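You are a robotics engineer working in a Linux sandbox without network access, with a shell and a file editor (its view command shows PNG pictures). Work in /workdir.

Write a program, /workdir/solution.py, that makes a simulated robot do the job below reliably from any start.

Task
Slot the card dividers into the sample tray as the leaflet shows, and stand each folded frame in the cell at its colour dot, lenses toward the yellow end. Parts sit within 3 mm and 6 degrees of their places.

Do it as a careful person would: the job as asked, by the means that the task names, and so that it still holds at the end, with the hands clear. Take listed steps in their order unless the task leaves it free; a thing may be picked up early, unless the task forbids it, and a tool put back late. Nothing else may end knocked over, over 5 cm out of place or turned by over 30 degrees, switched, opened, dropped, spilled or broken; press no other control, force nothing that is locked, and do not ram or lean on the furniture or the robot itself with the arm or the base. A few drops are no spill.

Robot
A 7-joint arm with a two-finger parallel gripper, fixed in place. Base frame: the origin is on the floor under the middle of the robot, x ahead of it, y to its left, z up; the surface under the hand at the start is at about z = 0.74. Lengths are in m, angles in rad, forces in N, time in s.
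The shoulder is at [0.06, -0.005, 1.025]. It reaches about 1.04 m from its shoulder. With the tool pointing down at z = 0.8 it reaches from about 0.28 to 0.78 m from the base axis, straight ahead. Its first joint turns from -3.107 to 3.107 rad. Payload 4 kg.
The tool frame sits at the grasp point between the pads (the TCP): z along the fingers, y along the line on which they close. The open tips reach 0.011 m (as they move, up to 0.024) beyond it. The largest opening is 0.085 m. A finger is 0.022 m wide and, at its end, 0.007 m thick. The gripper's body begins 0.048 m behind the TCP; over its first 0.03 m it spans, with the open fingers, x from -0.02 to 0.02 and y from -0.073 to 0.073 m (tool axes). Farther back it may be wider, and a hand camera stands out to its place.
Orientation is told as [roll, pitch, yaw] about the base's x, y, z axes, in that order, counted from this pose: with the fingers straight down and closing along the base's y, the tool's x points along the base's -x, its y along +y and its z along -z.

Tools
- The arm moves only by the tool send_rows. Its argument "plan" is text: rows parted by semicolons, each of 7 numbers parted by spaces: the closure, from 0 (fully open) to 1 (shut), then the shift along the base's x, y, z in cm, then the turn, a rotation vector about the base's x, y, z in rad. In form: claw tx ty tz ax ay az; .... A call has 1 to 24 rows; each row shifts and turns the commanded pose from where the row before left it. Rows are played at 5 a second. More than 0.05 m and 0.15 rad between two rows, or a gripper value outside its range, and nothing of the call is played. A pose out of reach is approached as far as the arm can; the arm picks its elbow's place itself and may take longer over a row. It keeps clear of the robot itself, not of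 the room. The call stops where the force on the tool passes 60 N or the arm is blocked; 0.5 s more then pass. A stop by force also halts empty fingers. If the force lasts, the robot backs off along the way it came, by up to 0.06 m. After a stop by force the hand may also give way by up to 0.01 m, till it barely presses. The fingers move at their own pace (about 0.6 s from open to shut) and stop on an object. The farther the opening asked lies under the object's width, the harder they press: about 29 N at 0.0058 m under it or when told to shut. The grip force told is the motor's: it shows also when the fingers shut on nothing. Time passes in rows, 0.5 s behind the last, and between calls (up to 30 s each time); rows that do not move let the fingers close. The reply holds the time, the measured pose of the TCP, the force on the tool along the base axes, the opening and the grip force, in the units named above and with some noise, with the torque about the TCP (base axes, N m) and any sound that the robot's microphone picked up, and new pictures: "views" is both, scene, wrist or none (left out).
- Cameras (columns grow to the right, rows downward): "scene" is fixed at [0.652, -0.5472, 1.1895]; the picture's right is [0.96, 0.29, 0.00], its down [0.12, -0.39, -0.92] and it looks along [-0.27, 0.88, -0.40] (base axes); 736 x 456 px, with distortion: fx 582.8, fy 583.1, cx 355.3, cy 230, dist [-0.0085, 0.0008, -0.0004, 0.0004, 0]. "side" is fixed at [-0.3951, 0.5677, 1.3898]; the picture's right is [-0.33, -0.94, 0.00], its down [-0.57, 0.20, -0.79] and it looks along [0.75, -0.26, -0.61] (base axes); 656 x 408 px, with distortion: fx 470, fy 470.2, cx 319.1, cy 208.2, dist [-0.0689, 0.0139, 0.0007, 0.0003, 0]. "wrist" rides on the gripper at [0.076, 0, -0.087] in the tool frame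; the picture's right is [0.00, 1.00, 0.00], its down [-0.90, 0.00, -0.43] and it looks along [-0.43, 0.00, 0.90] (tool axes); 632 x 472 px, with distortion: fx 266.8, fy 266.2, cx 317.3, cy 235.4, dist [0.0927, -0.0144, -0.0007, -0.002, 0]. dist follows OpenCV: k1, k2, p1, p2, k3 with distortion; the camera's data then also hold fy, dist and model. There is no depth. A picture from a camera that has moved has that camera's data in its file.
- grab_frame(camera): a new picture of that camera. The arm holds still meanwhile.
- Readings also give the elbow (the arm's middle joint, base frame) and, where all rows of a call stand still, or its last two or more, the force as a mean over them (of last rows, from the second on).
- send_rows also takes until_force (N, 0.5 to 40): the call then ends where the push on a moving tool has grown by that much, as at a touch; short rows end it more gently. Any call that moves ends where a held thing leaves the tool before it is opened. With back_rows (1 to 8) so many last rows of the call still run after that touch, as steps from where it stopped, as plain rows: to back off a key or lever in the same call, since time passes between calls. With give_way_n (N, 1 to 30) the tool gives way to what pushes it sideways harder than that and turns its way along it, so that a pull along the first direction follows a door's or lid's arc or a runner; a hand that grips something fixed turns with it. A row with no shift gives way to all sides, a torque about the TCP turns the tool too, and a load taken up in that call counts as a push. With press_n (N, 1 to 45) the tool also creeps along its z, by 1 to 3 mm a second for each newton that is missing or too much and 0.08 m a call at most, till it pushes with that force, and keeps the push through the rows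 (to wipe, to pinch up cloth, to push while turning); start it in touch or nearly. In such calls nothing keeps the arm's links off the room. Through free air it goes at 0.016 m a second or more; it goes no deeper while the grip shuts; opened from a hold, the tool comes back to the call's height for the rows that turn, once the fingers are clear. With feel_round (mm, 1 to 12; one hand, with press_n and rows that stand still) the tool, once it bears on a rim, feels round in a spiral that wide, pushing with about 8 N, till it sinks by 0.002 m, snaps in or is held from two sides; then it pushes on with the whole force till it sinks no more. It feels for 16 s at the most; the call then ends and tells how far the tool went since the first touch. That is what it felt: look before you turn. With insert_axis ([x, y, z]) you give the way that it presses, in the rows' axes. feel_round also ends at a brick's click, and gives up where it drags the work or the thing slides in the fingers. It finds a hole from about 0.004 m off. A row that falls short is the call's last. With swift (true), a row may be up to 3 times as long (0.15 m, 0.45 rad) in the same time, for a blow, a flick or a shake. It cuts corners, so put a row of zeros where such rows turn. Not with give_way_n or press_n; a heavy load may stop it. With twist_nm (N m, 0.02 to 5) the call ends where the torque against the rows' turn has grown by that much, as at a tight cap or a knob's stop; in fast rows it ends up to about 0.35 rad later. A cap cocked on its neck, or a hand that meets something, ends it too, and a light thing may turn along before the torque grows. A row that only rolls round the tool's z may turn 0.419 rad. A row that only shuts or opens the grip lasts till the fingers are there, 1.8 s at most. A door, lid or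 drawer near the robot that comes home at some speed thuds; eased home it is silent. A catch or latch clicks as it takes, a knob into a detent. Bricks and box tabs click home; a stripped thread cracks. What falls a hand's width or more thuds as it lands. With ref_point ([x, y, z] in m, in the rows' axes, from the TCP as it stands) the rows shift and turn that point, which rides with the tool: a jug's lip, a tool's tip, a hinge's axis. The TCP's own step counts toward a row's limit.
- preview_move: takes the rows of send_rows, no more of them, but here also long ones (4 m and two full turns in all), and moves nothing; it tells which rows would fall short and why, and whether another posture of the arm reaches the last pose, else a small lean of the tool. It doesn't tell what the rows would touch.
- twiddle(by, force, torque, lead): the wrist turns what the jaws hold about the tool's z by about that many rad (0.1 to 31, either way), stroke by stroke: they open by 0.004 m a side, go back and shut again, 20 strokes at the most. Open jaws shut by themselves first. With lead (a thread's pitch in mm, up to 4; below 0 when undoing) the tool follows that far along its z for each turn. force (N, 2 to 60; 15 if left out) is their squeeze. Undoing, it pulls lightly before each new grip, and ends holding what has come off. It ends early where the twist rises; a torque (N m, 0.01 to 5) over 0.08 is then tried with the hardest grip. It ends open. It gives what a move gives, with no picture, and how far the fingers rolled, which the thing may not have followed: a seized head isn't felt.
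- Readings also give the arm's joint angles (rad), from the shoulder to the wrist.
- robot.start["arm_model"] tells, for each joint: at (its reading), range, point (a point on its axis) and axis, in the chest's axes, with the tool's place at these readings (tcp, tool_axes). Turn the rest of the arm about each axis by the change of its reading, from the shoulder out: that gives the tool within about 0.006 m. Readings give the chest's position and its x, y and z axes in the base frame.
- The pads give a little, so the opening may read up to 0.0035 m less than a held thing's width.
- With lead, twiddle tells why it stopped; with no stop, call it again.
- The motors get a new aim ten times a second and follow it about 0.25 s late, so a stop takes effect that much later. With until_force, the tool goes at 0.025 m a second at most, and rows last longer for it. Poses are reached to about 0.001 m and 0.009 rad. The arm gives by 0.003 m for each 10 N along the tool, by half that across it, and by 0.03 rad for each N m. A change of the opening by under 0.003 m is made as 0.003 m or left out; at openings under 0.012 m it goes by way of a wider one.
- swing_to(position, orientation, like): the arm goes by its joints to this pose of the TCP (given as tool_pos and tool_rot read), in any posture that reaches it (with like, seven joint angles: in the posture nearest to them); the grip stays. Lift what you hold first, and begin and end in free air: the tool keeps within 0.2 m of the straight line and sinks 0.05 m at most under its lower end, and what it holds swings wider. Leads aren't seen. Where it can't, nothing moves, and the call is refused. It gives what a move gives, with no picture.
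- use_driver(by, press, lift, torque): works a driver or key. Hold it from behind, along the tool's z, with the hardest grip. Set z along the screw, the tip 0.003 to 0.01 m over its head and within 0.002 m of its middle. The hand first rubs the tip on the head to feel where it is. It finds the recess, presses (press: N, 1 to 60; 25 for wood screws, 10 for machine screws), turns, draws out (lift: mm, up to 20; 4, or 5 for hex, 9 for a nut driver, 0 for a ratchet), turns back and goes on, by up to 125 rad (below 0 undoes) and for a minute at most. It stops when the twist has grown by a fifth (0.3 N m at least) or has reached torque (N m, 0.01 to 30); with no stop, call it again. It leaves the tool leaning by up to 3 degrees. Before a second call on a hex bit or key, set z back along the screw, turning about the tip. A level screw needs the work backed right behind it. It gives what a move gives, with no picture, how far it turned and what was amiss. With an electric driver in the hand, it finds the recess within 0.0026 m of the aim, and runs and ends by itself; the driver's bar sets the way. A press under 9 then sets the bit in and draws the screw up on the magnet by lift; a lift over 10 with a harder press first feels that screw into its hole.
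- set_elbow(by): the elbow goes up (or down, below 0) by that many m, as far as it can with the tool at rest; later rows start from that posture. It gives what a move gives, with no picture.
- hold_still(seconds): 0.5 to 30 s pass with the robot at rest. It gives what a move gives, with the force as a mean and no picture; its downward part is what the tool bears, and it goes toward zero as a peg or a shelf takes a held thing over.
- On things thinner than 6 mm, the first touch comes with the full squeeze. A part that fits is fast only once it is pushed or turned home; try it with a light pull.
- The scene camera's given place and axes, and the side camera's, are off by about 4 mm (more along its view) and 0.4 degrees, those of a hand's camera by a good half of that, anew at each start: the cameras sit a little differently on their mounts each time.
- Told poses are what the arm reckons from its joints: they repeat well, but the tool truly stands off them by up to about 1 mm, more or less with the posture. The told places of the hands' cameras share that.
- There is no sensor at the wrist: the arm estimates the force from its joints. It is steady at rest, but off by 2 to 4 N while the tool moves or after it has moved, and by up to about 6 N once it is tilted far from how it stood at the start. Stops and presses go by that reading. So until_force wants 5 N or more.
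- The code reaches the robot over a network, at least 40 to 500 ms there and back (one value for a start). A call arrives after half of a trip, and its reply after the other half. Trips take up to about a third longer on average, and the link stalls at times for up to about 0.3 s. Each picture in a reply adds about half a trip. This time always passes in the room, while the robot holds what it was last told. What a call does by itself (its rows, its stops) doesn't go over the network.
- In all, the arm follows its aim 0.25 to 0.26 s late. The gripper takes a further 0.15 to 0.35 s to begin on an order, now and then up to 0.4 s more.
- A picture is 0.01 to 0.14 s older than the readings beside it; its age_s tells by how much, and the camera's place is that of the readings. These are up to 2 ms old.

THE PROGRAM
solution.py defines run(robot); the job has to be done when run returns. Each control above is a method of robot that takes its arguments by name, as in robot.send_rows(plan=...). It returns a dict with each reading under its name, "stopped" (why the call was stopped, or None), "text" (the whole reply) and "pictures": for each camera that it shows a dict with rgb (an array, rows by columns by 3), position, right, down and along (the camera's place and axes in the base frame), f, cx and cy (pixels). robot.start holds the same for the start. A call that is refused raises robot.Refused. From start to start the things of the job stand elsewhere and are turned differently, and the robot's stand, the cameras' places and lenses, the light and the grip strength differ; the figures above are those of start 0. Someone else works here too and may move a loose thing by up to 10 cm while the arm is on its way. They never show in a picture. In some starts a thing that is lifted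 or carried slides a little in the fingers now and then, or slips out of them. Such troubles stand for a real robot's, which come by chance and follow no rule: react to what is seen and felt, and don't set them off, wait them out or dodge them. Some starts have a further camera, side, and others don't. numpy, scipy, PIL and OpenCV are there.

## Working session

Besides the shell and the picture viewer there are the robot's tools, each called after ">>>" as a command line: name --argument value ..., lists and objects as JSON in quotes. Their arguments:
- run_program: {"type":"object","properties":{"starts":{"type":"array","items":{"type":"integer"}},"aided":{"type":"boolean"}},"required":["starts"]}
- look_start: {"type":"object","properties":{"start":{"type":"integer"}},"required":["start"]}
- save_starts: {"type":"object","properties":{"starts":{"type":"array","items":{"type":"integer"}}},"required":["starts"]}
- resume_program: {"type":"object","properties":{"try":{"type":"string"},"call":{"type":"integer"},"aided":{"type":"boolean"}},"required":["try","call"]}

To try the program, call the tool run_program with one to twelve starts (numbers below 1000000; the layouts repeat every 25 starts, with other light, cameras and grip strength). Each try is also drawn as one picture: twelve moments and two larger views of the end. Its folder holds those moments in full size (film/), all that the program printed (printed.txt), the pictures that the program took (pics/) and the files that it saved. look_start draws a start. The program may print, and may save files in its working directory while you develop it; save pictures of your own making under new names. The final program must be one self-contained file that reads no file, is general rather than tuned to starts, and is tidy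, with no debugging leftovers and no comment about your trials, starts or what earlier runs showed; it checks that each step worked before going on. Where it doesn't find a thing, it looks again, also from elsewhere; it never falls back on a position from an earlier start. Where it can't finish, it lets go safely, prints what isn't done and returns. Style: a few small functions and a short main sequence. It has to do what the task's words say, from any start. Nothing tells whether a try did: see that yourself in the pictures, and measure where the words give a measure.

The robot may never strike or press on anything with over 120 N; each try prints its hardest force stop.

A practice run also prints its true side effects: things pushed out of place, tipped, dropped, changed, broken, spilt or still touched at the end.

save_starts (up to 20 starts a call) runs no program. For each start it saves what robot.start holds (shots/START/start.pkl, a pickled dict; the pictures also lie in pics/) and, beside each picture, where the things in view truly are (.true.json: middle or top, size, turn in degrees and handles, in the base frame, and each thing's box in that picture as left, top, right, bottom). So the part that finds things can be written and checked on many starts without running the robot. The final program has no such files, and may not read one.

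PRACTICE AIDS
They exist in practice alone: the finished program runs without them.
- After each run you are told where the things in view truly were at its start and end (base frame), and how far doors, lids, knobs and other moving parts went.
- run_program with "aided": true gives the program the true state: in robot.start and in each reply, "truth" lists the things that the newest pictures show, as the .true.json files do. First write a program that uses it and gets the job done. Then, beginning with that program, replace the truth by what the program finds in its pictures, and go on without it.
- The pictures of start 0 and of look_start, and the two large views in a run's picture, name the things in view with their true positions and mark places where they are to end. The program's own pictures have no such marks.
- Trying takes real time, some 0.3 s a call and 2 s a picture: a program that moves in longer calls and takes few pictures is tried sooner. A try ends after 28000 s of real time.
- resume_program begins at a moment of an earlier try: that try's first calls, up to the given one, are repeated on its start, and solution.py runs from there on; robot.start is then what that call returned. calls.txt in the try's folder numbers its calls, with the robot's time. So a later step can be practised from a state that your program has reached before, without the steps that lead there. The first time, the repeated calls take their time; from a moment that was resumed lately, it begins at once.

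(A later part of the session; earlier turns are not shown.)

>>> run_program --starts '[342,343,344,345,346,347,348,349,350,351]'

```text
start 342: the program ran to its end; ended at 562 s after 331 calls; force stops 0; side effects: none; picture: runs/073_start342/film.png
truly, at the start (base frame, m): sample tray middle [0.444, 0.346, 0.75], turned -35.0 degrees; long card divider middle [0.296, 0.177, 0.758], turned -53.0 degrees; long card divider middle [0.327, 0.2, 0.758], turned -53.0 degrees; short card divider middle [0.235, 0.645, 0.758], turned 34.0 degrees; short card divider middle [0.255, 0.615, 0.758], turned 34.0 degrees; short card divider middle [0.275, 0.585, 0.758], turned 34.0 degrees; short card divider middle [0.296, 0.556, 0.758], turned 34.0 degrees; short card divider middle [0.316, 0.526, 0.758], turned 34.0 degrees; sample frame middle [0.753, 0.131, 0.761], turned -137.0 degrees; sample frame middle [0.528, 0.069, 0.761], turned 62.0 degrees; sample frame middle [0.835, 0.104, 0.761], turned 36.0 degrees; sample frame middle [0.658, -0.136, 0.761], turned -90.0 degrees; sample frame middle [0.689, 0.217, 0.761], turned 58.0 degrees; sample frame middle [0.619, -0.025, 0.761], turned -160.0 degrees; left temple middle [0.513, 0.074, 0.766], turned to 8.0 degrees (shut 8.0, open 90.0); right temple middle [0.525, 0.075, 0.766], turned to 0.0 degrees (shut 0.0, open 90.0)
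truly, at the end (base frame, m): sample tray middle [0.445, 0.346, 0.75], turned -35.0 degrees; long card divider middle [0.494, 0.41, 0.758], turned 145.0 degrees; long card divider middle [0.409, 0.288, 0.758], turned 145.0 degrees; short card divider middle [0.371, 0.406, 0.758], turned 55.0 degrees; short card divider middle [0.411, 0.377, 0.758], turned 55.0 degrees; short card divider middle [0.452, 0.349, 0.758], turned 55.0 degrees; short card divider middle [0.492, 0.32, 0.758], turned 55.0 degrees; short card divider middle [0.532, 0.292, 0.758], turned 55.0 degrees; sample frame middle [0.343, 0.426, 0.765], turned -125.0 degrees; sample frame middle [0.385, 0.397, 0.765], turned -125.0 degrees; sample frame middle [0.425, 0.368, 0.765], turned -125.0 degrees; sample frame middle [0.464, 0.339, 0.765], turned -124.0 degrees; sample frame middle [0.506, 0.311, 0.765], turned -125.0 degrees; sample frame middle [0.547, 0.282, 0.765], turned -125.0 degrees; left temple middle [0.52, 0.305, 0.77], turned to 8.0 degrees (shut 8.0, open 90.0); right temple middle [0.508, 0.305, 0.77], turned to 0.0 degrees (shut 0.0, open 90.0)
truly, parts that move: left temple turns from 8 (shut) to 90 (open) degrees: 8 at the start, 8 to 8 on the way, 8 at the end; right temple turns from 0 (shut) to 90 (open) degrees: 0 at the start, 0 to 0.1 on the way, 0 at the end; right temple turns from 0 (shut) to 90 (open) degrees: 0 at the start, 0 to 0 on the way, 0 at the end; right temple turns from 0 (shut) to 90 (open) degrees: 0 at the start, 0 to 0 on the way, 0 at the end

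start 343: the program ran to its end; ended at 557 s after 338 calls; force stops 0; side effects: none; picture: runs/073_start343/film.png
truly, at the start (base frame, m): sample tray middle [0.411, 0.42, 0.75], turned -48.0 degrees; long card divider middle [0.257, 0.292, 0.758], turned -47.0 degrees; long card divider middle [0.285, 0.318, 0.758], turned -47.0 degrees; short card divider middle [0.189, 0.718, 0.758], turned 24.0 degrees; short card divider middle [0.203, 0.685, 0.758], turned 24.0 degrees; short card divider middle [0.218, 0.652, 0.758], turned 24.0 degrees; short card divider middle [0.233, 0.619, 0.758], turned 24.0 degrees; short card divider middle [0.247, 0.586, 0.758], turned 24.0 degrees; sample frame middle [0.763, 0.312, 0.761], turned -149.0 degrees; sample frame middle [0.482, 0.109, 0.761], turned 32.0 degrees; sample frame middle [0.706, 0.19, 0.761], turned 124.0 degrees; sample frame middle [0.709, 0.057, 0.761], turned 4.0 degrees; sample frame middle [0.623, 0.299, 0.761], turned 27.0 degrees; sample frame middle [0.595, 0.116, 0.761], turned 22.0 degrees; steel test ball middle [0.089, 0.518, 0.752], turned -51.0 degrees; odds tin middle [0.089, 0.518, 0.749], turned -51.0 degrees
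truly, at the end (base frame, m): sample tray middle [0.411, 0.419, 0.75], turned -49.0 degrees; long card divider middle [0.474, 0.469, 0.758], turned 131.0 degrees; long card divider middle [0.362, 0.372, 0.758], turned 131.0 degrees; short card divider middle [0.483, 0.346, 0.758], turned 41.0 degrees; short card divider middle [0.451, 0.383, 0.758], turned 41.0 degrees; short card divider middle [0.418, 0.42, 0.758], turned 41.0 degrees; short card divider middle [0.385, 0.457, 0.758], turned 41.0 degrees; short card divider middle [0.353, 0.495, 0.758], turned 41.0 degrees; sample frame middle [0.332, 0.519, 0.765], turned -139.0 degrees; sample frame middle [0.364, 0.481, 0.765], turned -139.0 degrees; sample frame middle [0.398, 0.445, 0.765], turned -139.0 degrees; sample frame middle [0.429, 0.407, 0.765], turned -138.0 degrees; sample frame middle [0.462, 0.371, 0.765], turned -138.0 degrees; sample frame middle [0.495, 0.332, 0.765], turned -138.0 degrees; left temple middle [0.474, 0.362, 0.77], turned to 8.0 degrees (shut 8.0, open 90.0); right temple middle [0.496, 0.326, 0.77], turned to 0.0 degrees (shut 0.0, open 90.0)
truly, parts that move: right temple turns from 0 (shut) to 90 (open) degrees: 0 at the start, 0 to 0 on the way, 0 at the end; left temple turns from 8 (shut) to 90 (open) degrees: 8 at the start, 8 to 8 on the way, 8 at the end

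start 344: the program ran to its end; ended at 542 s after 255 calls; force stops 0; side effects: none; picture: runs/073_start344/film.png
truly, at the start (base frame, m): sample tray middle [0.587, 0.464, 0.75], turned -54.0 degrees; long card divider middle [0.433, 0.307, 0.758], turned -38.0 degrees; long card divider middle [0.457, 0.336, 0.758], turned -38.0 degrees; short card divider middle [0.255, 0.672, 0.758], turned 43.0 degrees; short card divider middle [0.28, 0.646, 0.758], turned 43.0 degrees; short card divider middle [0.305, 0.619, 0.758], turned 43.0 degrees; short card divider middle [0.329, 0.593, 0.758], turned 43.0 degrees; short card divider middle [0.354, 0.567, 0.758], turned 43.0 degrees; sample frame middle [0.744, 0.314, 0.761], turned -122.0 degrees; sample frame middle [0.629, 0.189, 0.761], turned 46.0 degrees; sample frame middle [0.892, 0.14, 0.761], turned -24.0 degrees; sample frame middle [0.746, -0.007, 0.761], turned -35.0 degrees; sample frame middle [0.779, 0.247, 0.761], turned 36.0 degrees; sample frame middle [0.68, 0.127, 0.761], turned 67.0 degrees; long divider holder middle [0.445, 0.322, 0.746], turned -38.0 degrees; steel test ball middle [0.228, 0.478, 0.752], turned -35.0 degrees
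truly, at the end (base frame, m): sample tray middle [0.586, 0.466, 0.75], turned -56.0 degrees; long card divider middle [0.653, 0.508, 0.766], turned 125.0 degrees; long card divider middle [0.456, 0.335, 0.758], turned -38.0 degrees; short card divider middle [0.255, 0.672, 0.758], turned 43.0 degrees; short card divider middle [0.28, 0.646, 0.758], turned 43.0 degrees; short card divider middle [0.305, 0.619, 0.758], turned 43.0 degrees; short card divider middle [0.329, 0.593, 0.758], turned 43.0 degrees; short card divider middle [0.354, 0.567, 0.758], turned 43.0 degrees; sample frame middle [0.744, 0.314, 0.761], turned -122.0 degrees; sample frame middle [0.629, 0.189, 0.761], turned 46.0 degrees; sample frame middle [0.892, 0.14, 0.761], turned -24.0 degrees; sample frame middle [0.746, -0.007, 0.761], turned -35.0 degrees; sample frame middle [0.779, 0.247, 0.761], turned 36.0 degrees; sample frame middle [0.68, 0.127, 0.761], turned 67.0 degrees; leaflet middle [0.818, 0.594, 0.873], turned -41.0 degrees; right temple middle [0.747, 0.308, 0.766], turned to 0.0 degrees (shut 0.0, open 90.0)
truly, parts that move: right temple turns from 0 (shut) to 90 (open) degrees: 0 at the start, 0 to 0 on the way, 0 at the end; left temple turns from 8 (shut) to 90 (open) degrees: 8 at the start, 8 to 8 on the way, 8 at the end
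Not done: long divider 1: it does not sit at its place.
Not done: long divider 2: it has to wait for a divider.
Not done: short divider 1: it has to wait for a divider.
Not done: short divider 2: it has to wait for a divider.
Not done: short divider 3: it has to wait for a divider.
Not done: short divider 4: it has to wait for a divider.
Not done: short divider 5: it has to wait for a divider.
Not done: black frame: it has to wait for a divider.
Not done: red frame: it has to wait for a divider.
Not done: brown frame: it has to wait for a divider.
Not done: blue frame: it has to wait for a divider.
Not done: pink frame: it has to wait for a divider.
Not done: green frame: it has to wait for a divider.

start 345: the program ran to its end; ended at 631 s after 367 calls; force stops 0; side effects: none; picture: runs/073_start345/film.png
truly, at the start (base frame, m): sample tray middle [0.559, 0.306, 0.75], turned -42.0 degrees; long card divider middle [0.33, 0.179, 0.758], turned -46.0 degrees; long card divider middle [0.357, 0.206, 0.758], turned -46.0 degrees; short card divider middle [0.232, 0.553, 0.758], turned 77.0 degrees; short card divider middle [0.267, 0.545, 0.758], turned 77.0 degrees; short card divider middle [0.302, 0.537, 0.758], turned 77.0 degrees; short card divider middle [0.338, 0.529, 0.758], turned 77.0 degrees; short card divider middle [0.373, 0.52, 0.758], turned 77.0 degrees; sample frame middle [0.754, 0.055, 0.761], turned -136.0 degrees; sample frame middle [0.571, 0.021, 0.761], turned -153.0 degrees; sample frame middle [0.875, 0.217, 0.761], turned -150.0 degrees; sample frame middle [0.807, -0.092, 0.761], turned -106.0 degrees; sample frame middle [0.789, 0.261, 0.761], turned 43.0 degrees; sample frame middle [0.63, -0.007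, 0.761], turned -130.0 degrees; steel test ball middle [0.195, 0.341, 0.752], turned -47.0 degrees; odds tin middle [0.195, 0.341, 0.749], turned -47.0 degrees
truly, at the end (base frame, m): sample tray middle [0.56, 0.306, 0.75], turned -42.0 degrees; long card divider middle [0.517, 0.253, 0.758], turned -42.0 degrees; long card divider middle [0.615, 0.364, 0.758], turned -42.0 degrees; short card divider middle [0.492, 0.374, 0.758], turned 48.0 degrees; short card divider middle [0.529, 0.341, 0.758], turned 48.0 degrees; short card divider middle [0.566, 0.308, 0.758], turned 48.0 degrees; short card divider middle [0.603, 0.275, 0.758], turned 48.0 degrees; short card divider middle [0.64, 0.242, 0.758], turned 48.0 degrees; sample frame middle [0.469, 0.396, 0.765], turned -132.0 degrees; sample frame middle [0.506, 0.363, 0.765], turned -132.0 degrees; sample frame middle [0.543, 0.329, 0.765], turned -132.0 degrees; sample frame middle [0.58, 0.298, 0.765], turned -132.0 degrees; sample frame middle [0.617, 0.263, 0.765], turned -131.0 degrees; sample frame middle [0.654, 0.23, 0.765], turned -132.0 degrees; left temple middle [0.483, 0.389, 0.77], turned to 8.0 degrees (shut 8.0, open 90.0); right temple middle [0.471, 0.39, 0.77], turned to 0.0 degrees (shut 0.0, open 90.0)
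truly, parts that move: right temple turns from 0 (shut) to 90 (open) degrees: 0 at the start, 0 to 0.1 on the way, 0 at the end; left temple turns from 8 (shut) to 90 (open) degrees: 8 at the start, 8 to 8 on the way, 8 at the end

start 346: the program ran to its end; ended at 616 s after 334 calls; force stops 0; side effects: none; picture: runs/073_start346/film.png
truly, at the start (base frame, m): sample tray middle [0.454, 0.471, 0.75], turned -63.0 degrees; long card divider middle [0.315, 0.309, 0.758], turned -47.0 degrees; long card divider middle [0.343, 0.335, 0.758], turned -47.0 degrees; short card divider middle [0.185, 0.74, 0.758], turned 29.0 degrees; short card divider middle [0.202, 0.708, 0.758], turned 29.0 degrees; short card divider middle [0.219, 0.677, 0.758], turned 29.0 degrees; short card divider middle [0.237, 0.645, 0.758], turned 29.0 degrees; short card divider middle [0.254, 0.614, 0.758], turned 29.0 degrees; sample frame middle [0.739, 0.261, 0.761], turned -139.0 degrees; sample frame middle [0.552, 0.253, 0.761], turned -125.0 degrees; sample frame middle [0.807, 0.129, 0.761], turned -31.0 degrees; sample frame middle [0.625, 0.044, 0.761], turned -154.0 degrees; sample frame middle [0.687, 0.336, 0.761], turned -178.0 degrees; sample frame middle [0.583, 0.216, 0.761], turned -139.0 degrees; long divider holder middle [0.329, 0.322, 0.746], turned -47.0 degrees; right temple middle [0.554, 0.247, 0.766], turned to 0.0 degrees (shut 0.0, open 90.0)
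truly, at the end (base frame, m): sample tray middle [0.455, 0.47, 0.75], turned -63.0 degrees; long card divider middle [0.528, 0.504, 0.758], turned 117.0 degrees; long card divider middle [0.395, 0.437, 0.758], turned 117.0 degrees; short card divider middle [0.417, 0.559, 0.758], turned 27.0 degrees; short card divider middle [0.439, 0.514, 0.758], turned 27.0 degrees; short card divider middle [0.462, 0.47, 0.758], turned 27.0 degrees; short card divider middle [0.484, 0.426, 0.758], turned 27.0 degrees; short card divider middle [0.507, 0.382, 0.758], turned 27.0 degrees; sample frame middle [0.403, 0.588, 0.765], turned -153.0 degrees; sample frame middle [0.426, 0.543, 0.765], turned -153.0 degrees; sample frame middle [0.448, 0.499, 0.765], turned -152.0 degrees; sample frame middle [0.469, 0.455, 0.765], turned -153.0 degrees; sample frame middle [0.493, 0.411, 0.765], turned -153.0 degrees; sample frame middle [0.515, 0.367, 0.765], turned -153.0 degrees; left temple middle [0.524, 0.355, 0.77], turned to 8.0 degrees (shut 8.0, open 90.0); right temple middle [0.514, 0.36, 0.77], turned to 0.0 degrees (shut 0.0, open 90.0)
truly, parts that move: right temple turns from 0 (shut) to 90 (open) degrees: 0 at the start, 0 to 0.2 on the way, 0 at the end; left temple turns from 8 (shut) to 90 (open) degrees: 8 at the start, 8 to 8 on the way, 8 at the end

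start 347: the program ran to its end; ended at 539 s after 330 calls; force stops 0; side effects: none; picture: runs/073_start347/film.png
truly, at the start (base frame, m): sample tray middle [0.395, 0.365, 0.75], turned -46.0 degrees; long card divider middle [0.217, 0.276, 0.758], turned -48.0 degrees; long card divider middle [0.245, 0.301, 0.758], turned -48.0 degrees; short card divider middle [0.111, 0.635, 0.758], turned 65.0 degrees; short card divider middle [0.143, 0.619, 0.758], turned 65.0 degrees; short card divider middle [0.176, 0.604, 0.758], turned 65.0 degrees; short card divider middle [0.209, 0.589, 0.758], turned 65.0 degrees; short card divider middle [0.241, 0.574, 0.758], turned 65.0 degrees; sample frame middle [0.608, 0.159, 0.761], turned 50.0 degrees; sample frame middle [0.426, 0.103, 0.761], turned -131.0 degrees; sample frame middle [0.775, 0.295, 0.761], turned 38.0 degrees; sample frame middle [0.705, 0.005, 0.761], turned 97.0 degrees; sample frame middle [0.599, 0.251, 0.761], turned 44.0 degrees; sample frame middle [0.529, 0.004, 0.761], turned 166.0 degrees; left temple middle [0.44, 0.095, 0.766], turned to 8.0 degrees (shut 8.0, open 90.0); right temple middle [0.428, 0.097, 0.766], turned to 0.0 degrees (shut 0.0, open 90.0)
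truly, at the end (base frame, m): sample tray middle [0.396, 0.365, 0.75], turned -46.0 degrees; long card divider middle [0.457, 0.418, 0.758], turned 134.0 degrees; long card divider middle [0.35, 0.315, 0.758], turned 134.0 degrees; short card divider middle [0.473, 0.295, 0.758], turned 44.0 degrees; short card divider middle [0.438, 0.331, 0.758], turned 44.0 degrees; short card divider middle [0.404, 0.366, 0.758], turned 44.0 degrees; short card divider middle [0.37, 0.402, 0.758], turned 44.0 degrees; short card divider middle [0.335, 0.437, 0.758], turned 44.0 degrees; sample frame middle [0.312, 0.462, 0.765], turned -136.0 degrees; sample frame middle [0.346, 0.427, 0.765], turned -135.0 degrees; sample frame middle [0.38, 0.392, 0.765], turned -135.0 degrees; sample frame middle [0.415, 0.356, 0.765], turned -136.0 degrees; sample frame middle [0.449, 0.32, 0.765], turned -136.0 degrees; sample frame middle [0.483, 0.284, 0.765], turned -136.0 degrees; left temple middle [0.462, 0.312, 0.77], turned to 8.0 degrees (shut 8.0, open 90.0); right temple middle [0.45, 0.314, 0.77], turned to 0.0 degrees (shut 0.0, open 90.0)
truly, parts that move: left temple turns from 8 (shut) to 90 (open) degrees: 8 at the start, 8 to 8 on the way, 8 at the end; right temple turns from 0 (shut) to 90 (open) degrees: 0 at the start, 0 to 0 on the way, 0 at the end; left temple turns from 8 (shut) to 90 (open) degrees: 8 at the start, 8 to 8 on the way, 8 at the end; left temple turns from 8 (shut) to 90 (open) degrees: 8 at the start, 8 to 8 on the way, 8 at the end

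start 348: the program ran to its end; ended at 1302 s after 613 calls; force stops 0; side effects: none; picture: runs/073_start348/film.png
truly, at the start (base frame, m): sample tray middle [0.455, 0.503, 0.75], turned -36.0 degrees; long card divider middle [0.281, 0.345, 0.758], turned -45.0 degrees; long card divider middle [0.308, 0.371, 0.758], turned -45.0 degrees; short card divider middle [0.141, 0.719, 0.758], turned 59.0 degrees; short card divider middle [0.172, 0.701, 0.758], turned 59.0 degrees; short card divider middle [0.203, 0.683, 0.758], turned 59.0 degrees; short card divider middle [0.234, 0.664, 0.758], turned 59.0 degrees; short card divider middle [0.264, 0.646, 0.758], turned 59.0 degrees; sample frame middle [0.802, 0.332, 0.761], turned -18.0 degrees; sample frame middle [0.487, 0.198, 0.761], turned -139.0 degrees; sample frame middle [0.803, 0.192, 0.761], turned 35.0 degrees; sample frame middle [0.641, 0.071, 0.761], turned -84.0 degrees; sample frame middle [0.62, 0.328, 0.761], turned 61.0 degrees; sample frame middle [0.517, 0.144, 0.761], turned -141.0 degrees; right temple middle [0.518, 0.138, 0.766], turned to 0.0 degrees (shut 0.0, open 90.0); left temple middle [0.529, 0.135, 0.766], turned to 8.0 degrees (shut 8.0, open 90.0)
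truly, at the end (base frame, m): sample tray middle [0.456, 0.502, 0.75], turned -36.0 degrees; long card divider middle [0.419, 0.445, 0.758], turned 144.0 degrees; long card divider middle [0.507, 0.565, 0.758], turned 144.0 degrees; short card divider middle [0.543, 0.447, 0.758], turned 54.0 degrees; short card divider middle [0.503, 0.476, 0.758], turned 54.0 degrees; short card divider middle [0.463, 0.505, 0.758], turned 54.0 degrees; short card divider middle [0.423, 0.534, 0.758], turned 54.0 degrees; short card divider middle [0.383, 0.564, 0.758], turned 54.0 degrees; sample frame middle [0.352, 0.587, 0.761], turned -126.0 degrees; sample frame middle [0.397, 0.554, 0.765], turned -126.0 degrees; sample frame middle [0.437, 0.525, 0.765], turned -126.0 degrees; sample frame middle [0.477, 0.496, 0.765], turned -126.0 degrees; sample frame middle [0.516, 0.466, 0.765], turned -126.0 degrees; sample frame middle [0.557, 0.437, 0.765], turned -126.0 degrees; left temple middle [0.358, 0.587, 0.776], turned to 8.0 degrees (shut 8.0, open 90.0); right temple middle [0.399, 0.547, 0.77], turned to 0.0 degrees (shut 0.0, open 90.0)
truly, parts that move: right temple turns from 0 (shut) to 90 (open) degrees: 0 at the start, 0 to 0 on the way, 0 at the end; left temple turns from 8 (shut) to 90 (open) degrees: 8 at the start, 8 to 8.1 on the way, 8 at the end
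Not done: black frame: the black frame was not found.

start 349: the program ran to its end; ended at 562 s after 325 calls; force stops 0; side effects: none; picture: runs/073_start349/film.png
truly, at the start (base frame, m): sample tray middle [0.396, 0.456, 0.75], turned -58.0 degrees; long card divider middle [0.295, 0.244, 0.758], turned -38.0 degrees; long card divider middle [0.319, 0.274, 0.758], turned -38.0 degrees; short card divider middle [0.167, 0.744, 0.758], turned 53.0 degrees; short card divider middle [0.196, 0.722, 0.758], turned 53.0 degrees; short card divider middle [0.225, 0.7, 0.758], turned 53.0 degrees; short card divider middle [0.254, 0.679, 0.758], turned 53.0 degrees; short card divider middle [0.283, 0.657, 0.758], turned 53.0 degrees; sample frame middle [0.617, 0.338, 0.761], turned -136.0 degrees; sample frame middle [0.49, 0.174, 0.761], turned -133.0 degrees; sample frame middle [0.689, 0.169, 0.761], turned 129.0 degrees; sample frame middle [0.657, 0.009, 0.761], turned 59.0 degrees; sample frame middle [0.629, 0.291, 0.761], turned 42.0 degrees; sample frame middle [0.56, 0.114, 0.761], turned -148.0 degrees; steel test ball middle [0.068, 0.501, 0.752], turned -45.0 degrees; odds tin middle [0.068, 0.501, 0.749], turned -45.0 degrees
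truly, at the end (base frame, m): sample tray middle [0.396, 0.455, 0.75], turned -58.0 degrees; long card divider middle [0.466, 0.495, 0.758], turned -58.0 degrees; long card divider middle [0.34, 0.417, 0.758], turned -58.0 degrees; short card divider middle [0.455, 0.371, 0.758], turned 32.0 degrees; short card divider middle [0.429, 0.413, 0.758], turned 32.0 degrees; short card divider middle [0.403, 0.456, 0.758], turned 32.0 degrees; short card divider middle [0.377, 0.498, 0.758], turned 32.0 degrees; short card divider middle [0.351, 0.54, 0.758], turned 32.0 degrees; sample frame middle [0.335, 0.568, 0.765], turned -148.0 degrees; sample frame middle [0.361, 0.526, 0.765], turned -148.0 degrees; sample frame middle [0.387, 0.484, 0.765], turned -148.0 degrees; sample frame middle [0.413, 0.441, 0.765], turned -148.0 degrees; sample frame middle [0.438, 0.399, 0.765], turned -148.0 degrees; sample frame middle [0.464, 0.357, 0.765], turned -148.0 degrees; left temple middle [0.475, 0.346, 0.77], turned to 8.0 degrees (shut 8.0, open 90.0); right temple middle [0.464, 0.351, 0.77], turned to 0.0 degrees (shut 0.0, open 90.0)
truly, parts that move: left temple turns from 8 (shut) to 90 (open) degrees: 8 at the start, 8 to 8 on the way, 8 at the end; right temple turns from 0 (shut) to 90 (open) degrees: 0 at the start, 0 to 0 on the way, 0 at the end

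start 350: the program ran to its end; ended at 757 s after 441 calls; force stops 0; side effects: none; picture: runs/073_start350/film.png
truly, at the start (base frame, m): sample tray middle [0.416, 0.397, 0.75], turned -42.0 degrees; long card divider middle [0.225, 0.283, 0.758], turned -41.0 degrees; long card divider middle [0.25, 0.312, 0.758], turned -41.0 degrees; short card divider middle [0.121, 0.648, 0.758], turned 45.0 degrees; short card divider middle [0.147, 0.623, 0.758], turned 45.0 degrees; short card divider middle [0.173, 0.597, 0.758], turned 45.0 degrees; short card divider middle [0.198, 0.572, 0.758], turned 45.0 degrees; short card divider middle [0.224, 0.547, 0.758], turned 45.0 degrees; sample frame middle [0.668, 0.261, 0.761], turned -145.0 degrees; sample frame middle [0.433, 0.104, 0.761], turned -148.0 degrees; sample frame middle [0.694, 0.167, 0.761], turned -138.0 degrees; sample frame middle [0.611, -0.003, 0.761], turned -158.0 degrees; sample frame middle [0.534, 0.228, 0.761], turned 52.0 degrees; sample frame middle [0.558, 0.125, 0.761], turned -142.0 degrees; steel test ball middle [0.045, 0.461, 0.752], turned -80.0 degrees; odds tin middle [0.045, 0.461, 0.749], turned -80.0 degrees
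truly, at the end (base frame, m): sample tray middle [0.418, 0.395, 0.75], turned -42.0 degrees; long card divider middle [0.474, 0.453, 0.758], turned -42.0 degrees; long card divider middle [0.374, 0.343, 0.758], turned 138.0 degrees; short card divider middle [0.351, 0.464, 0.758], turned 48.0 degrees; short card divider middle [0.387, 0.432, 0.758], turned 48.0 degrees; short card divider middle [0.424, 0.398, 0.758], turned 48.0 degrees; short card divider middle [0.461, 0.365, 0.758], turned 48.0 degrees; short card divider middle [0.497, 0.332, 0.758], turned 48.0 degrees; sample frame middle [0.328, 0.487, 0.765], turned -132.0 degrees; sample frame middle [0.364, 0.454, 0.765], turned -132.0 degrees; sample frame middle [0.402, 0.42, 0.765], turned -132.0 degrees; sample frame middle [0.437, 0.386, 0.765], turned -132.0 degrees; sample frame middle [0.475, 0.353, 0.765], turned -131.0 degrees; sample frame middle [0.511, 0.319, 0.765], turned -132.0 degrees; left temple middle [0.488, 0.346, 0.77], turned to 8.0 degrees (shut 8.0, open 90.0); right temple middle [0.512, 0.313, 0.77], turned to 0.0 degrees (shut 0.0, open 90.0)
truly, parts that move: left temple turns from 8 (shut) to 90 (open) degrees: 8 at the start, 8 to 8 on the way, 8 at the end; right temple turns from 0 (shut) to 90 (open) degrees: 0 at the start, 0 to 0 on the way, 0 at the end

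start 351: the program ran to its end; ended at 794 s after 400 calls; force stops 0; side effects: none; picture: runs/073_start351/film.png
truly, at the start (base frame, m): sample tray middle [0.499, 0.384, 0.75], turned -58.0 degrees; long card divider middle [0.298, 0.269, 0.758], turned -39.0 degrees; long card divider middle [0.322, 0.299, 0.758], turned -39.0 degrees; short card divider middle [0.215, 0.669, 0.758], turned 79.0 degrees; short card divider middle [0.25, 0.662, 0.758], turned 79.0 degrees; short card divider middle [0.285, 0.655, 0.758], turned 79.0 degrees; short card divider middle [0.32, 0.648, 0.758], turned 79.0 degrees; short card divider middle [0.356, 0.64, 0.758], turned 79.0 degrees; sample frame middle [0.713, 0.211, 0.761], turned -137.0 degrees; sample frame middle [0.533, 0.103, 0.761], turned 53.0 degrees; sample frame middle [0.823, 0.147, 0.761], turned 117.0 degrees; sample frame middle [0.767, 0.07, 0.761], turned -29.0 degrees; sample frame middle [0.687, 0.271, 0.761], turned 34.0 degrees; sample frame middle [0.619, 0.075, 0.761], turned -130.0 degrees; left temple middle [0.519, 0.109, 0.766], turned to 8.0 degrees (shut 8.0, open 90.0); long divider holder middle [0.31, 0.284, 0.746], turned -39.0 degrees
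truly, at the end (base frame, m): sample tray middle [0.5, 0.383, 0.75], turned -58.0 degrees; long card divider middle [0.57, 0.423, 0.758], turned -58.0 degrees; long card divider middle [0.444, 0.345, 0.758], turned -58.0 degrees; short card divider middle [0.455, 0.469, 0.758], turned 32.0 degrees; short card divider middle [0.481, 0.426, 0.758], turned 32.0 degrees; short card divider middle [0.507, 0.384, 0.758], turned 32.0 degrees; short card divider middle [0.533, 0.342, 0.758], turned 32.0 degrees; short card divider middle [0.559, 0.3, 0.758], turned 32.0 degrees; sample frame middle [0.439, 0.496, 0.765], turned -148.0 degrees; sample frame middle [0.464, 0.453, 0.765], turned -148.0 degrees; sample frame middle [0.49, 0.411, 0.765], turned -148.0 degrees; sample frame middle [0.516, 0.369, 0.765], turned -148.0 degrees; sample frame middle [0.542, 0.326, 0.765], turned -148.0 degrees; sample frame middle [0.569, 0.284, 0.765], turned -148.0 degrees; left temple middle [0.553, 0.315, 0.77], turned to 8.0 degrees (shut 8.0, open 90.0); right temple middle [0.568, 0.277, 0.77], turned to 0.0 degrees (shut 0.0, open 90.0)
truly, parts that move: left temple turns from 8 (shut) to 90 (open) degrees: 8 at the start, 8 to 8 on the way, 8 at the end; right temple turns from 0 (shut) to 90 (open) degrees: 0 at the start, 0 to 0 on the way, 0 at the end
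```

```bash
cd /workdir && ls runs/073_start344 runs/073_start344/pics | head -120 && cat runs/073_start344/calls.txt | cut -c1-220 | head -120
```

```text
runs/073_start344:
calls.txt
film
film.png
pics
printed.txt
solution.py

runs/073_start344/pics:
000_scene.json
000_scene.png
000_side.json
000_side.png
000_wrist.json
000_wrist.png
007_wrist.json
007_wrist.png
009_wrist.json
009_wrist.png
011_wrist.json
011_wrist.png
014_wrist.json
014_wrist.png
016_wrist.json
016_wrist.png
018_wrist.json
018_wrist.png
021_wrist.json
021_wrist.png
023_wrist.json
023_wrist.png
026_wrist.json
026_wrist.png
028_wrist.json
028_wrist.png
031_wrist.json
031_wrist.png
034_wrist.json
034_wrist.png
038_wrist.json
038_wrist.png
040_wrist.json
040_wrist.png
046_wrist.json
046_wrist.png
048_wrist.json
048_wrist.png
061_wrist.json
061_wrist.png
063_wrist.json
063_wrist.png
066_wrist.json
066_wrist.png
068_wrist.json
068_wrist.png
072_wrist.json
072_wrist.png
082_wrist.json
082_wrist.png
092_wrist.json
092_wrist.png
094_wrist.json
094_wrist.png
106_wrist.json
106_wrist.png
108_wrist.json
108_wrist.png
110_wrist.json
110_wrist.png
113_wrist.json
113_wrist.png
116_wrist.json
116_wrist.png
129_wrist.json
129_wrist.png
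140_wrist.json
140_wrist.png
142_wrist.json
142_wrist.png
154_wrist.json
154_wrist.png
156_wrist.json
156_wrist.png
159_wrist.json
159_wrist.png
161_wrist.json
161_wrist.png
165_wrist.json
165_wrist.png
177_wrist.json
177_wrist.png
187_wrist.json
187_wrist.png
189_wrist.json
189_wrist.png
205_wrist.json
205_wrist.png
207_wrist.json
207_wrist.png
209_wrist.json
209_wrist.png
211_wrist.json
211_wrist.png
215_wrist.json
215_wrist.png
224_wrist.json
224_wrist.png
234_wrist.json
234_wrist.png
236_wrist.json
236_wrist.png
247_wrist.json
247_wrist.png
249_wrist.json
249_wrist.png
251_wrist.json
251_wrist.png
253_wrist.json
253_wrist.png
257_wrist.json
1 1.1 s send_rows
2 4.1 s swing_to
3 5.7 s send_rows
4 10.9 s send_rows
5 11.1 s grab_frame
6 13.1 s send_rows
7 13.3 s grab_frame
8 15.2 s send_rows
9 15.5 s grab_frame
10 18.3 s send_rows
11 18.7 s grab_frame
12 20.6 s send_rows
13 20.9 s grab_frame
14 23.0 s send_rows
15 23.3 s grab_frame
16 26.0 s send_rows
17 26.3 s grab_frame
18 28.2 s send_rows
19 28.5 s grab_frame
20 60.8 s send_rows
21 61.1 s grab_frame
22 65.5 s send_rows
23 65.7 s grab_frame
24 70.1 s send_rows
25 70.4 s grab_frame
26 103.6 s send_rows
27 103.9 s grab_frame
28 106.0 s send_rows
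29 109.8 s send_rows
30 110.3 s grab_frame
31 111.6 s send_rows
32 111.9 s grab_frame
33 113.0 s send_rows
34 114.5 s send_rows
35 115.8 s send_rows
36 119.3 s send_rows
37 119.6 s grab_frame
38 121.5 s send_rows
39 121.8 s grab_frame
40 123.2 s send_rows
41 124.2 s send_rows
42 125.1 s send_rows
43 126.5 s send_rows
44 127.5 s send_rows
45 129.9 s send_rows
46 132.0 s send_rows
47 133.2 s send_rows
48 138.8 s send_rows
49 139.1 s grab_frame
50 144.1 s send_rows
51 144.4 s grab_frame
52 149.4 s send_rows
53 149.7 s grab_frame
54 154.6 s send_rows
55 154.9 s grab_frame
56 163.4 s send_rows
57 166.0 s send_rows
58 166.3 s grab_frame
59 167.5 s send_rows
60 169.7 s send_rows
61 170.7 s send_rows
62 172.1 s send_rows
63 173.8 s send_rows
64 179.4 s send_rows
65 181.7 s send_rows
66 182.0 s grab_frame
67 183.2 s send_rows
68 185.8 s send_rows
69 187.2 s send_rows
70 189.4 s send_rows
71 190.4 s send_rows
72 191.9 s send_rows
73 193.3 s send_rows
74 197.1 s send_rows
75 197.4 s grab_frame
76 199.0 s send_rows
77 199.3 s grab_frame
78 200.5 s send_rows
79 201.5 s send_rows
80 202.5 s send_rows
81 203.8 s send_rows
82 205.1 s send_rows
83 207.8 s send_rows
84 209.4 s send_rows
85 210.8 s send_rows
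86 216.4 s send_rows
87 216.7 s grab_frame
88 221.8 s send_rows
89 222.1 s grab_frame
90 227.0 s send_rows
91 227.2 s grab_frame
92 232.2 s send_rows
93 232.5 s grab_frame
94 241.2 s send_rows
95 244.0 s send_rows
96 244.3 s grab_frame
97 245.6 s send_rows
98 246.6 s send_rows
99 247.6 s send_rows
100 248.6 s send_rows
101 250.8 s send_rows
102 251.8 s send_rows
103 253.3 s send_rows
104 254.9 s send_rows
105 260.5 s send_rows
106 262.7 s send_rows
107 263.0 s grab_frame
108 264.2 s send_rows
109 265.2 s send_rows
110 267.3 s send_rows
111 268.6 s send_rows
112 270.6 s send_rows
113 271.7 s send_rows
114 273.1 s send_rows
115 274.4 s send_rows
116 278.0 s send_rows
117 278.3 s grab_frame
118 280.0 s send_rows
119 280.2 s grab_frame
120 281.4 s send_rows
```

View /workdir/runs/073_start344/film.png

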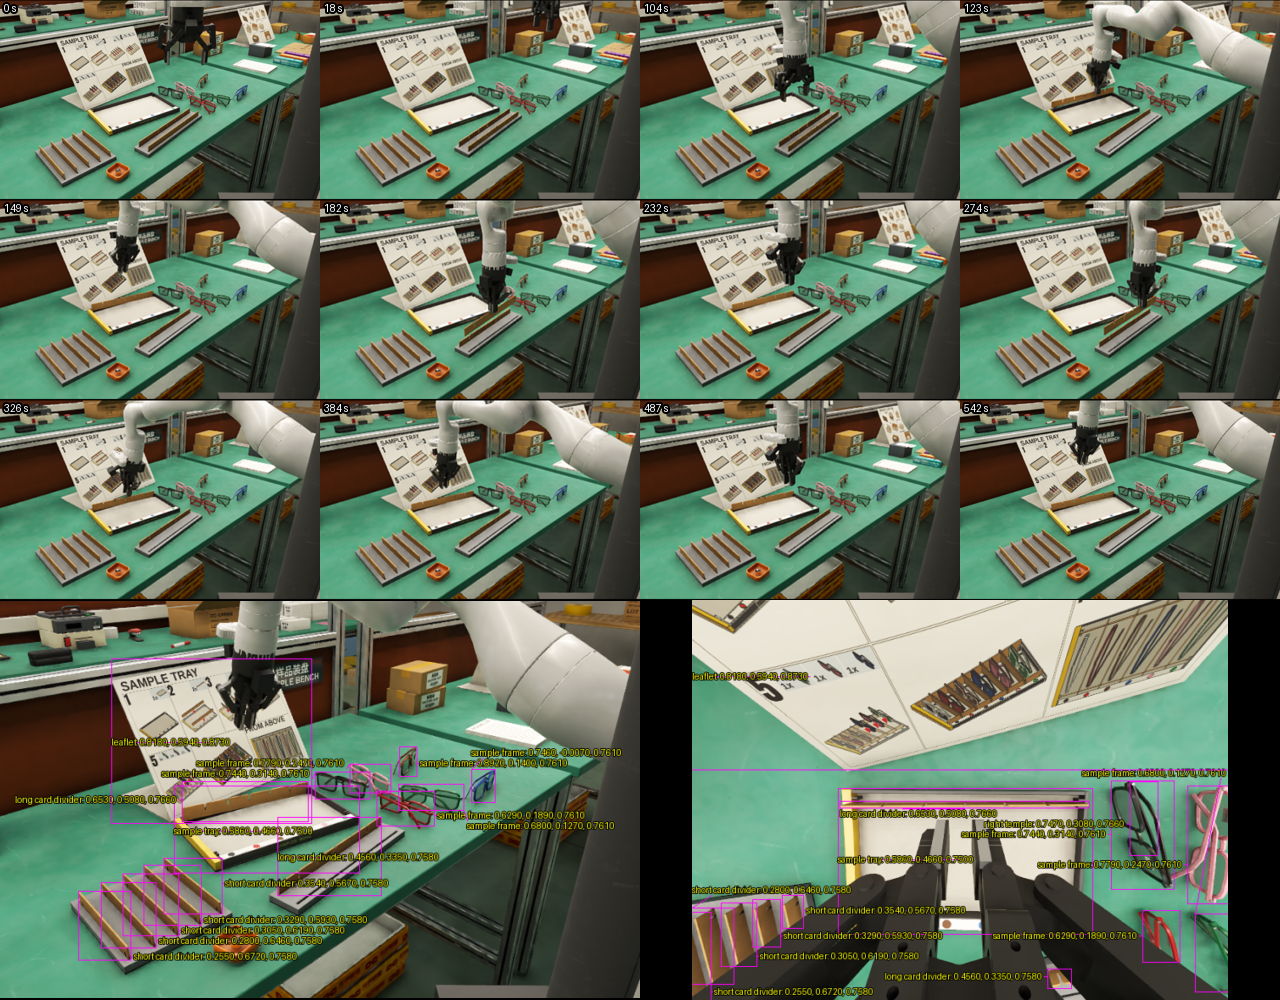

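```bash
cd /workdir && wc -l src/*.py && cat src/z_main.py
```

```text
   79 src/a_geometry.py
  193 src/b_shapes.py
  245 src/c_fit.py
  165 src/d_spot.py
  195 src/e_arm.py
  132 src/f_bench.py
   55 src/f_room.py
  185 src/f_stray.py
  159 src/g_cards.py
  151 src/h_frames.py
   40 src/z_main.py
 1599 total


# ---------------------------------------------------------------- the job

def attempt(arm, step):
    """Runs a step; gives its result, or else backs off and gives what went wrong."""
    try:
        return step(), None
    except (Trouble, arm.robot.Refused) as trouble:
        with suppress(Trouble, arm.robot.Refused):
            arm.back_off()
        return None, str(trouble)


def place(arm, parts):
    """Moves the parts in turn until each is seen at its place; gives the reasons for those that never are."""
    undone = dict.fromkeys(parts)
    for _ in range(6):
        for part in list(undone):
            undone[part] = attempt(arm, part.move)[1] or "it does not sit at its place"
            if attempt(arm, part.is_home)[0]:
                del undone[part]
    return undone


def run(robot):
    arm = Arm(robot)
    bench = Bench(arm)
    if all(attempt(arm, bench.get_ready)[1] for _ in range(3)):
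        print("Not done: nothing is placed, as the tray was not made out.")
        return
    frames = [Frame(bench, colour, index) for index, colour in enumerate(bench.dots)]
    undone = {}
    for parts in [[divider] for divider in dividers(bench)] + [frames]:
        undone |= dict.fromkeys(parts, "it has to wait for a divider") if undone else place(arm, parts)
    if not undone:
        undone = place(arm, [frame for frame in frames if not attempt(arm, frame.is_home)[0]])
    attempt(arm, lambda: arm.lift(0.1))
    for part, reason in undone.items():
        print(f"Not done: {part.name}: {reason}.")
```

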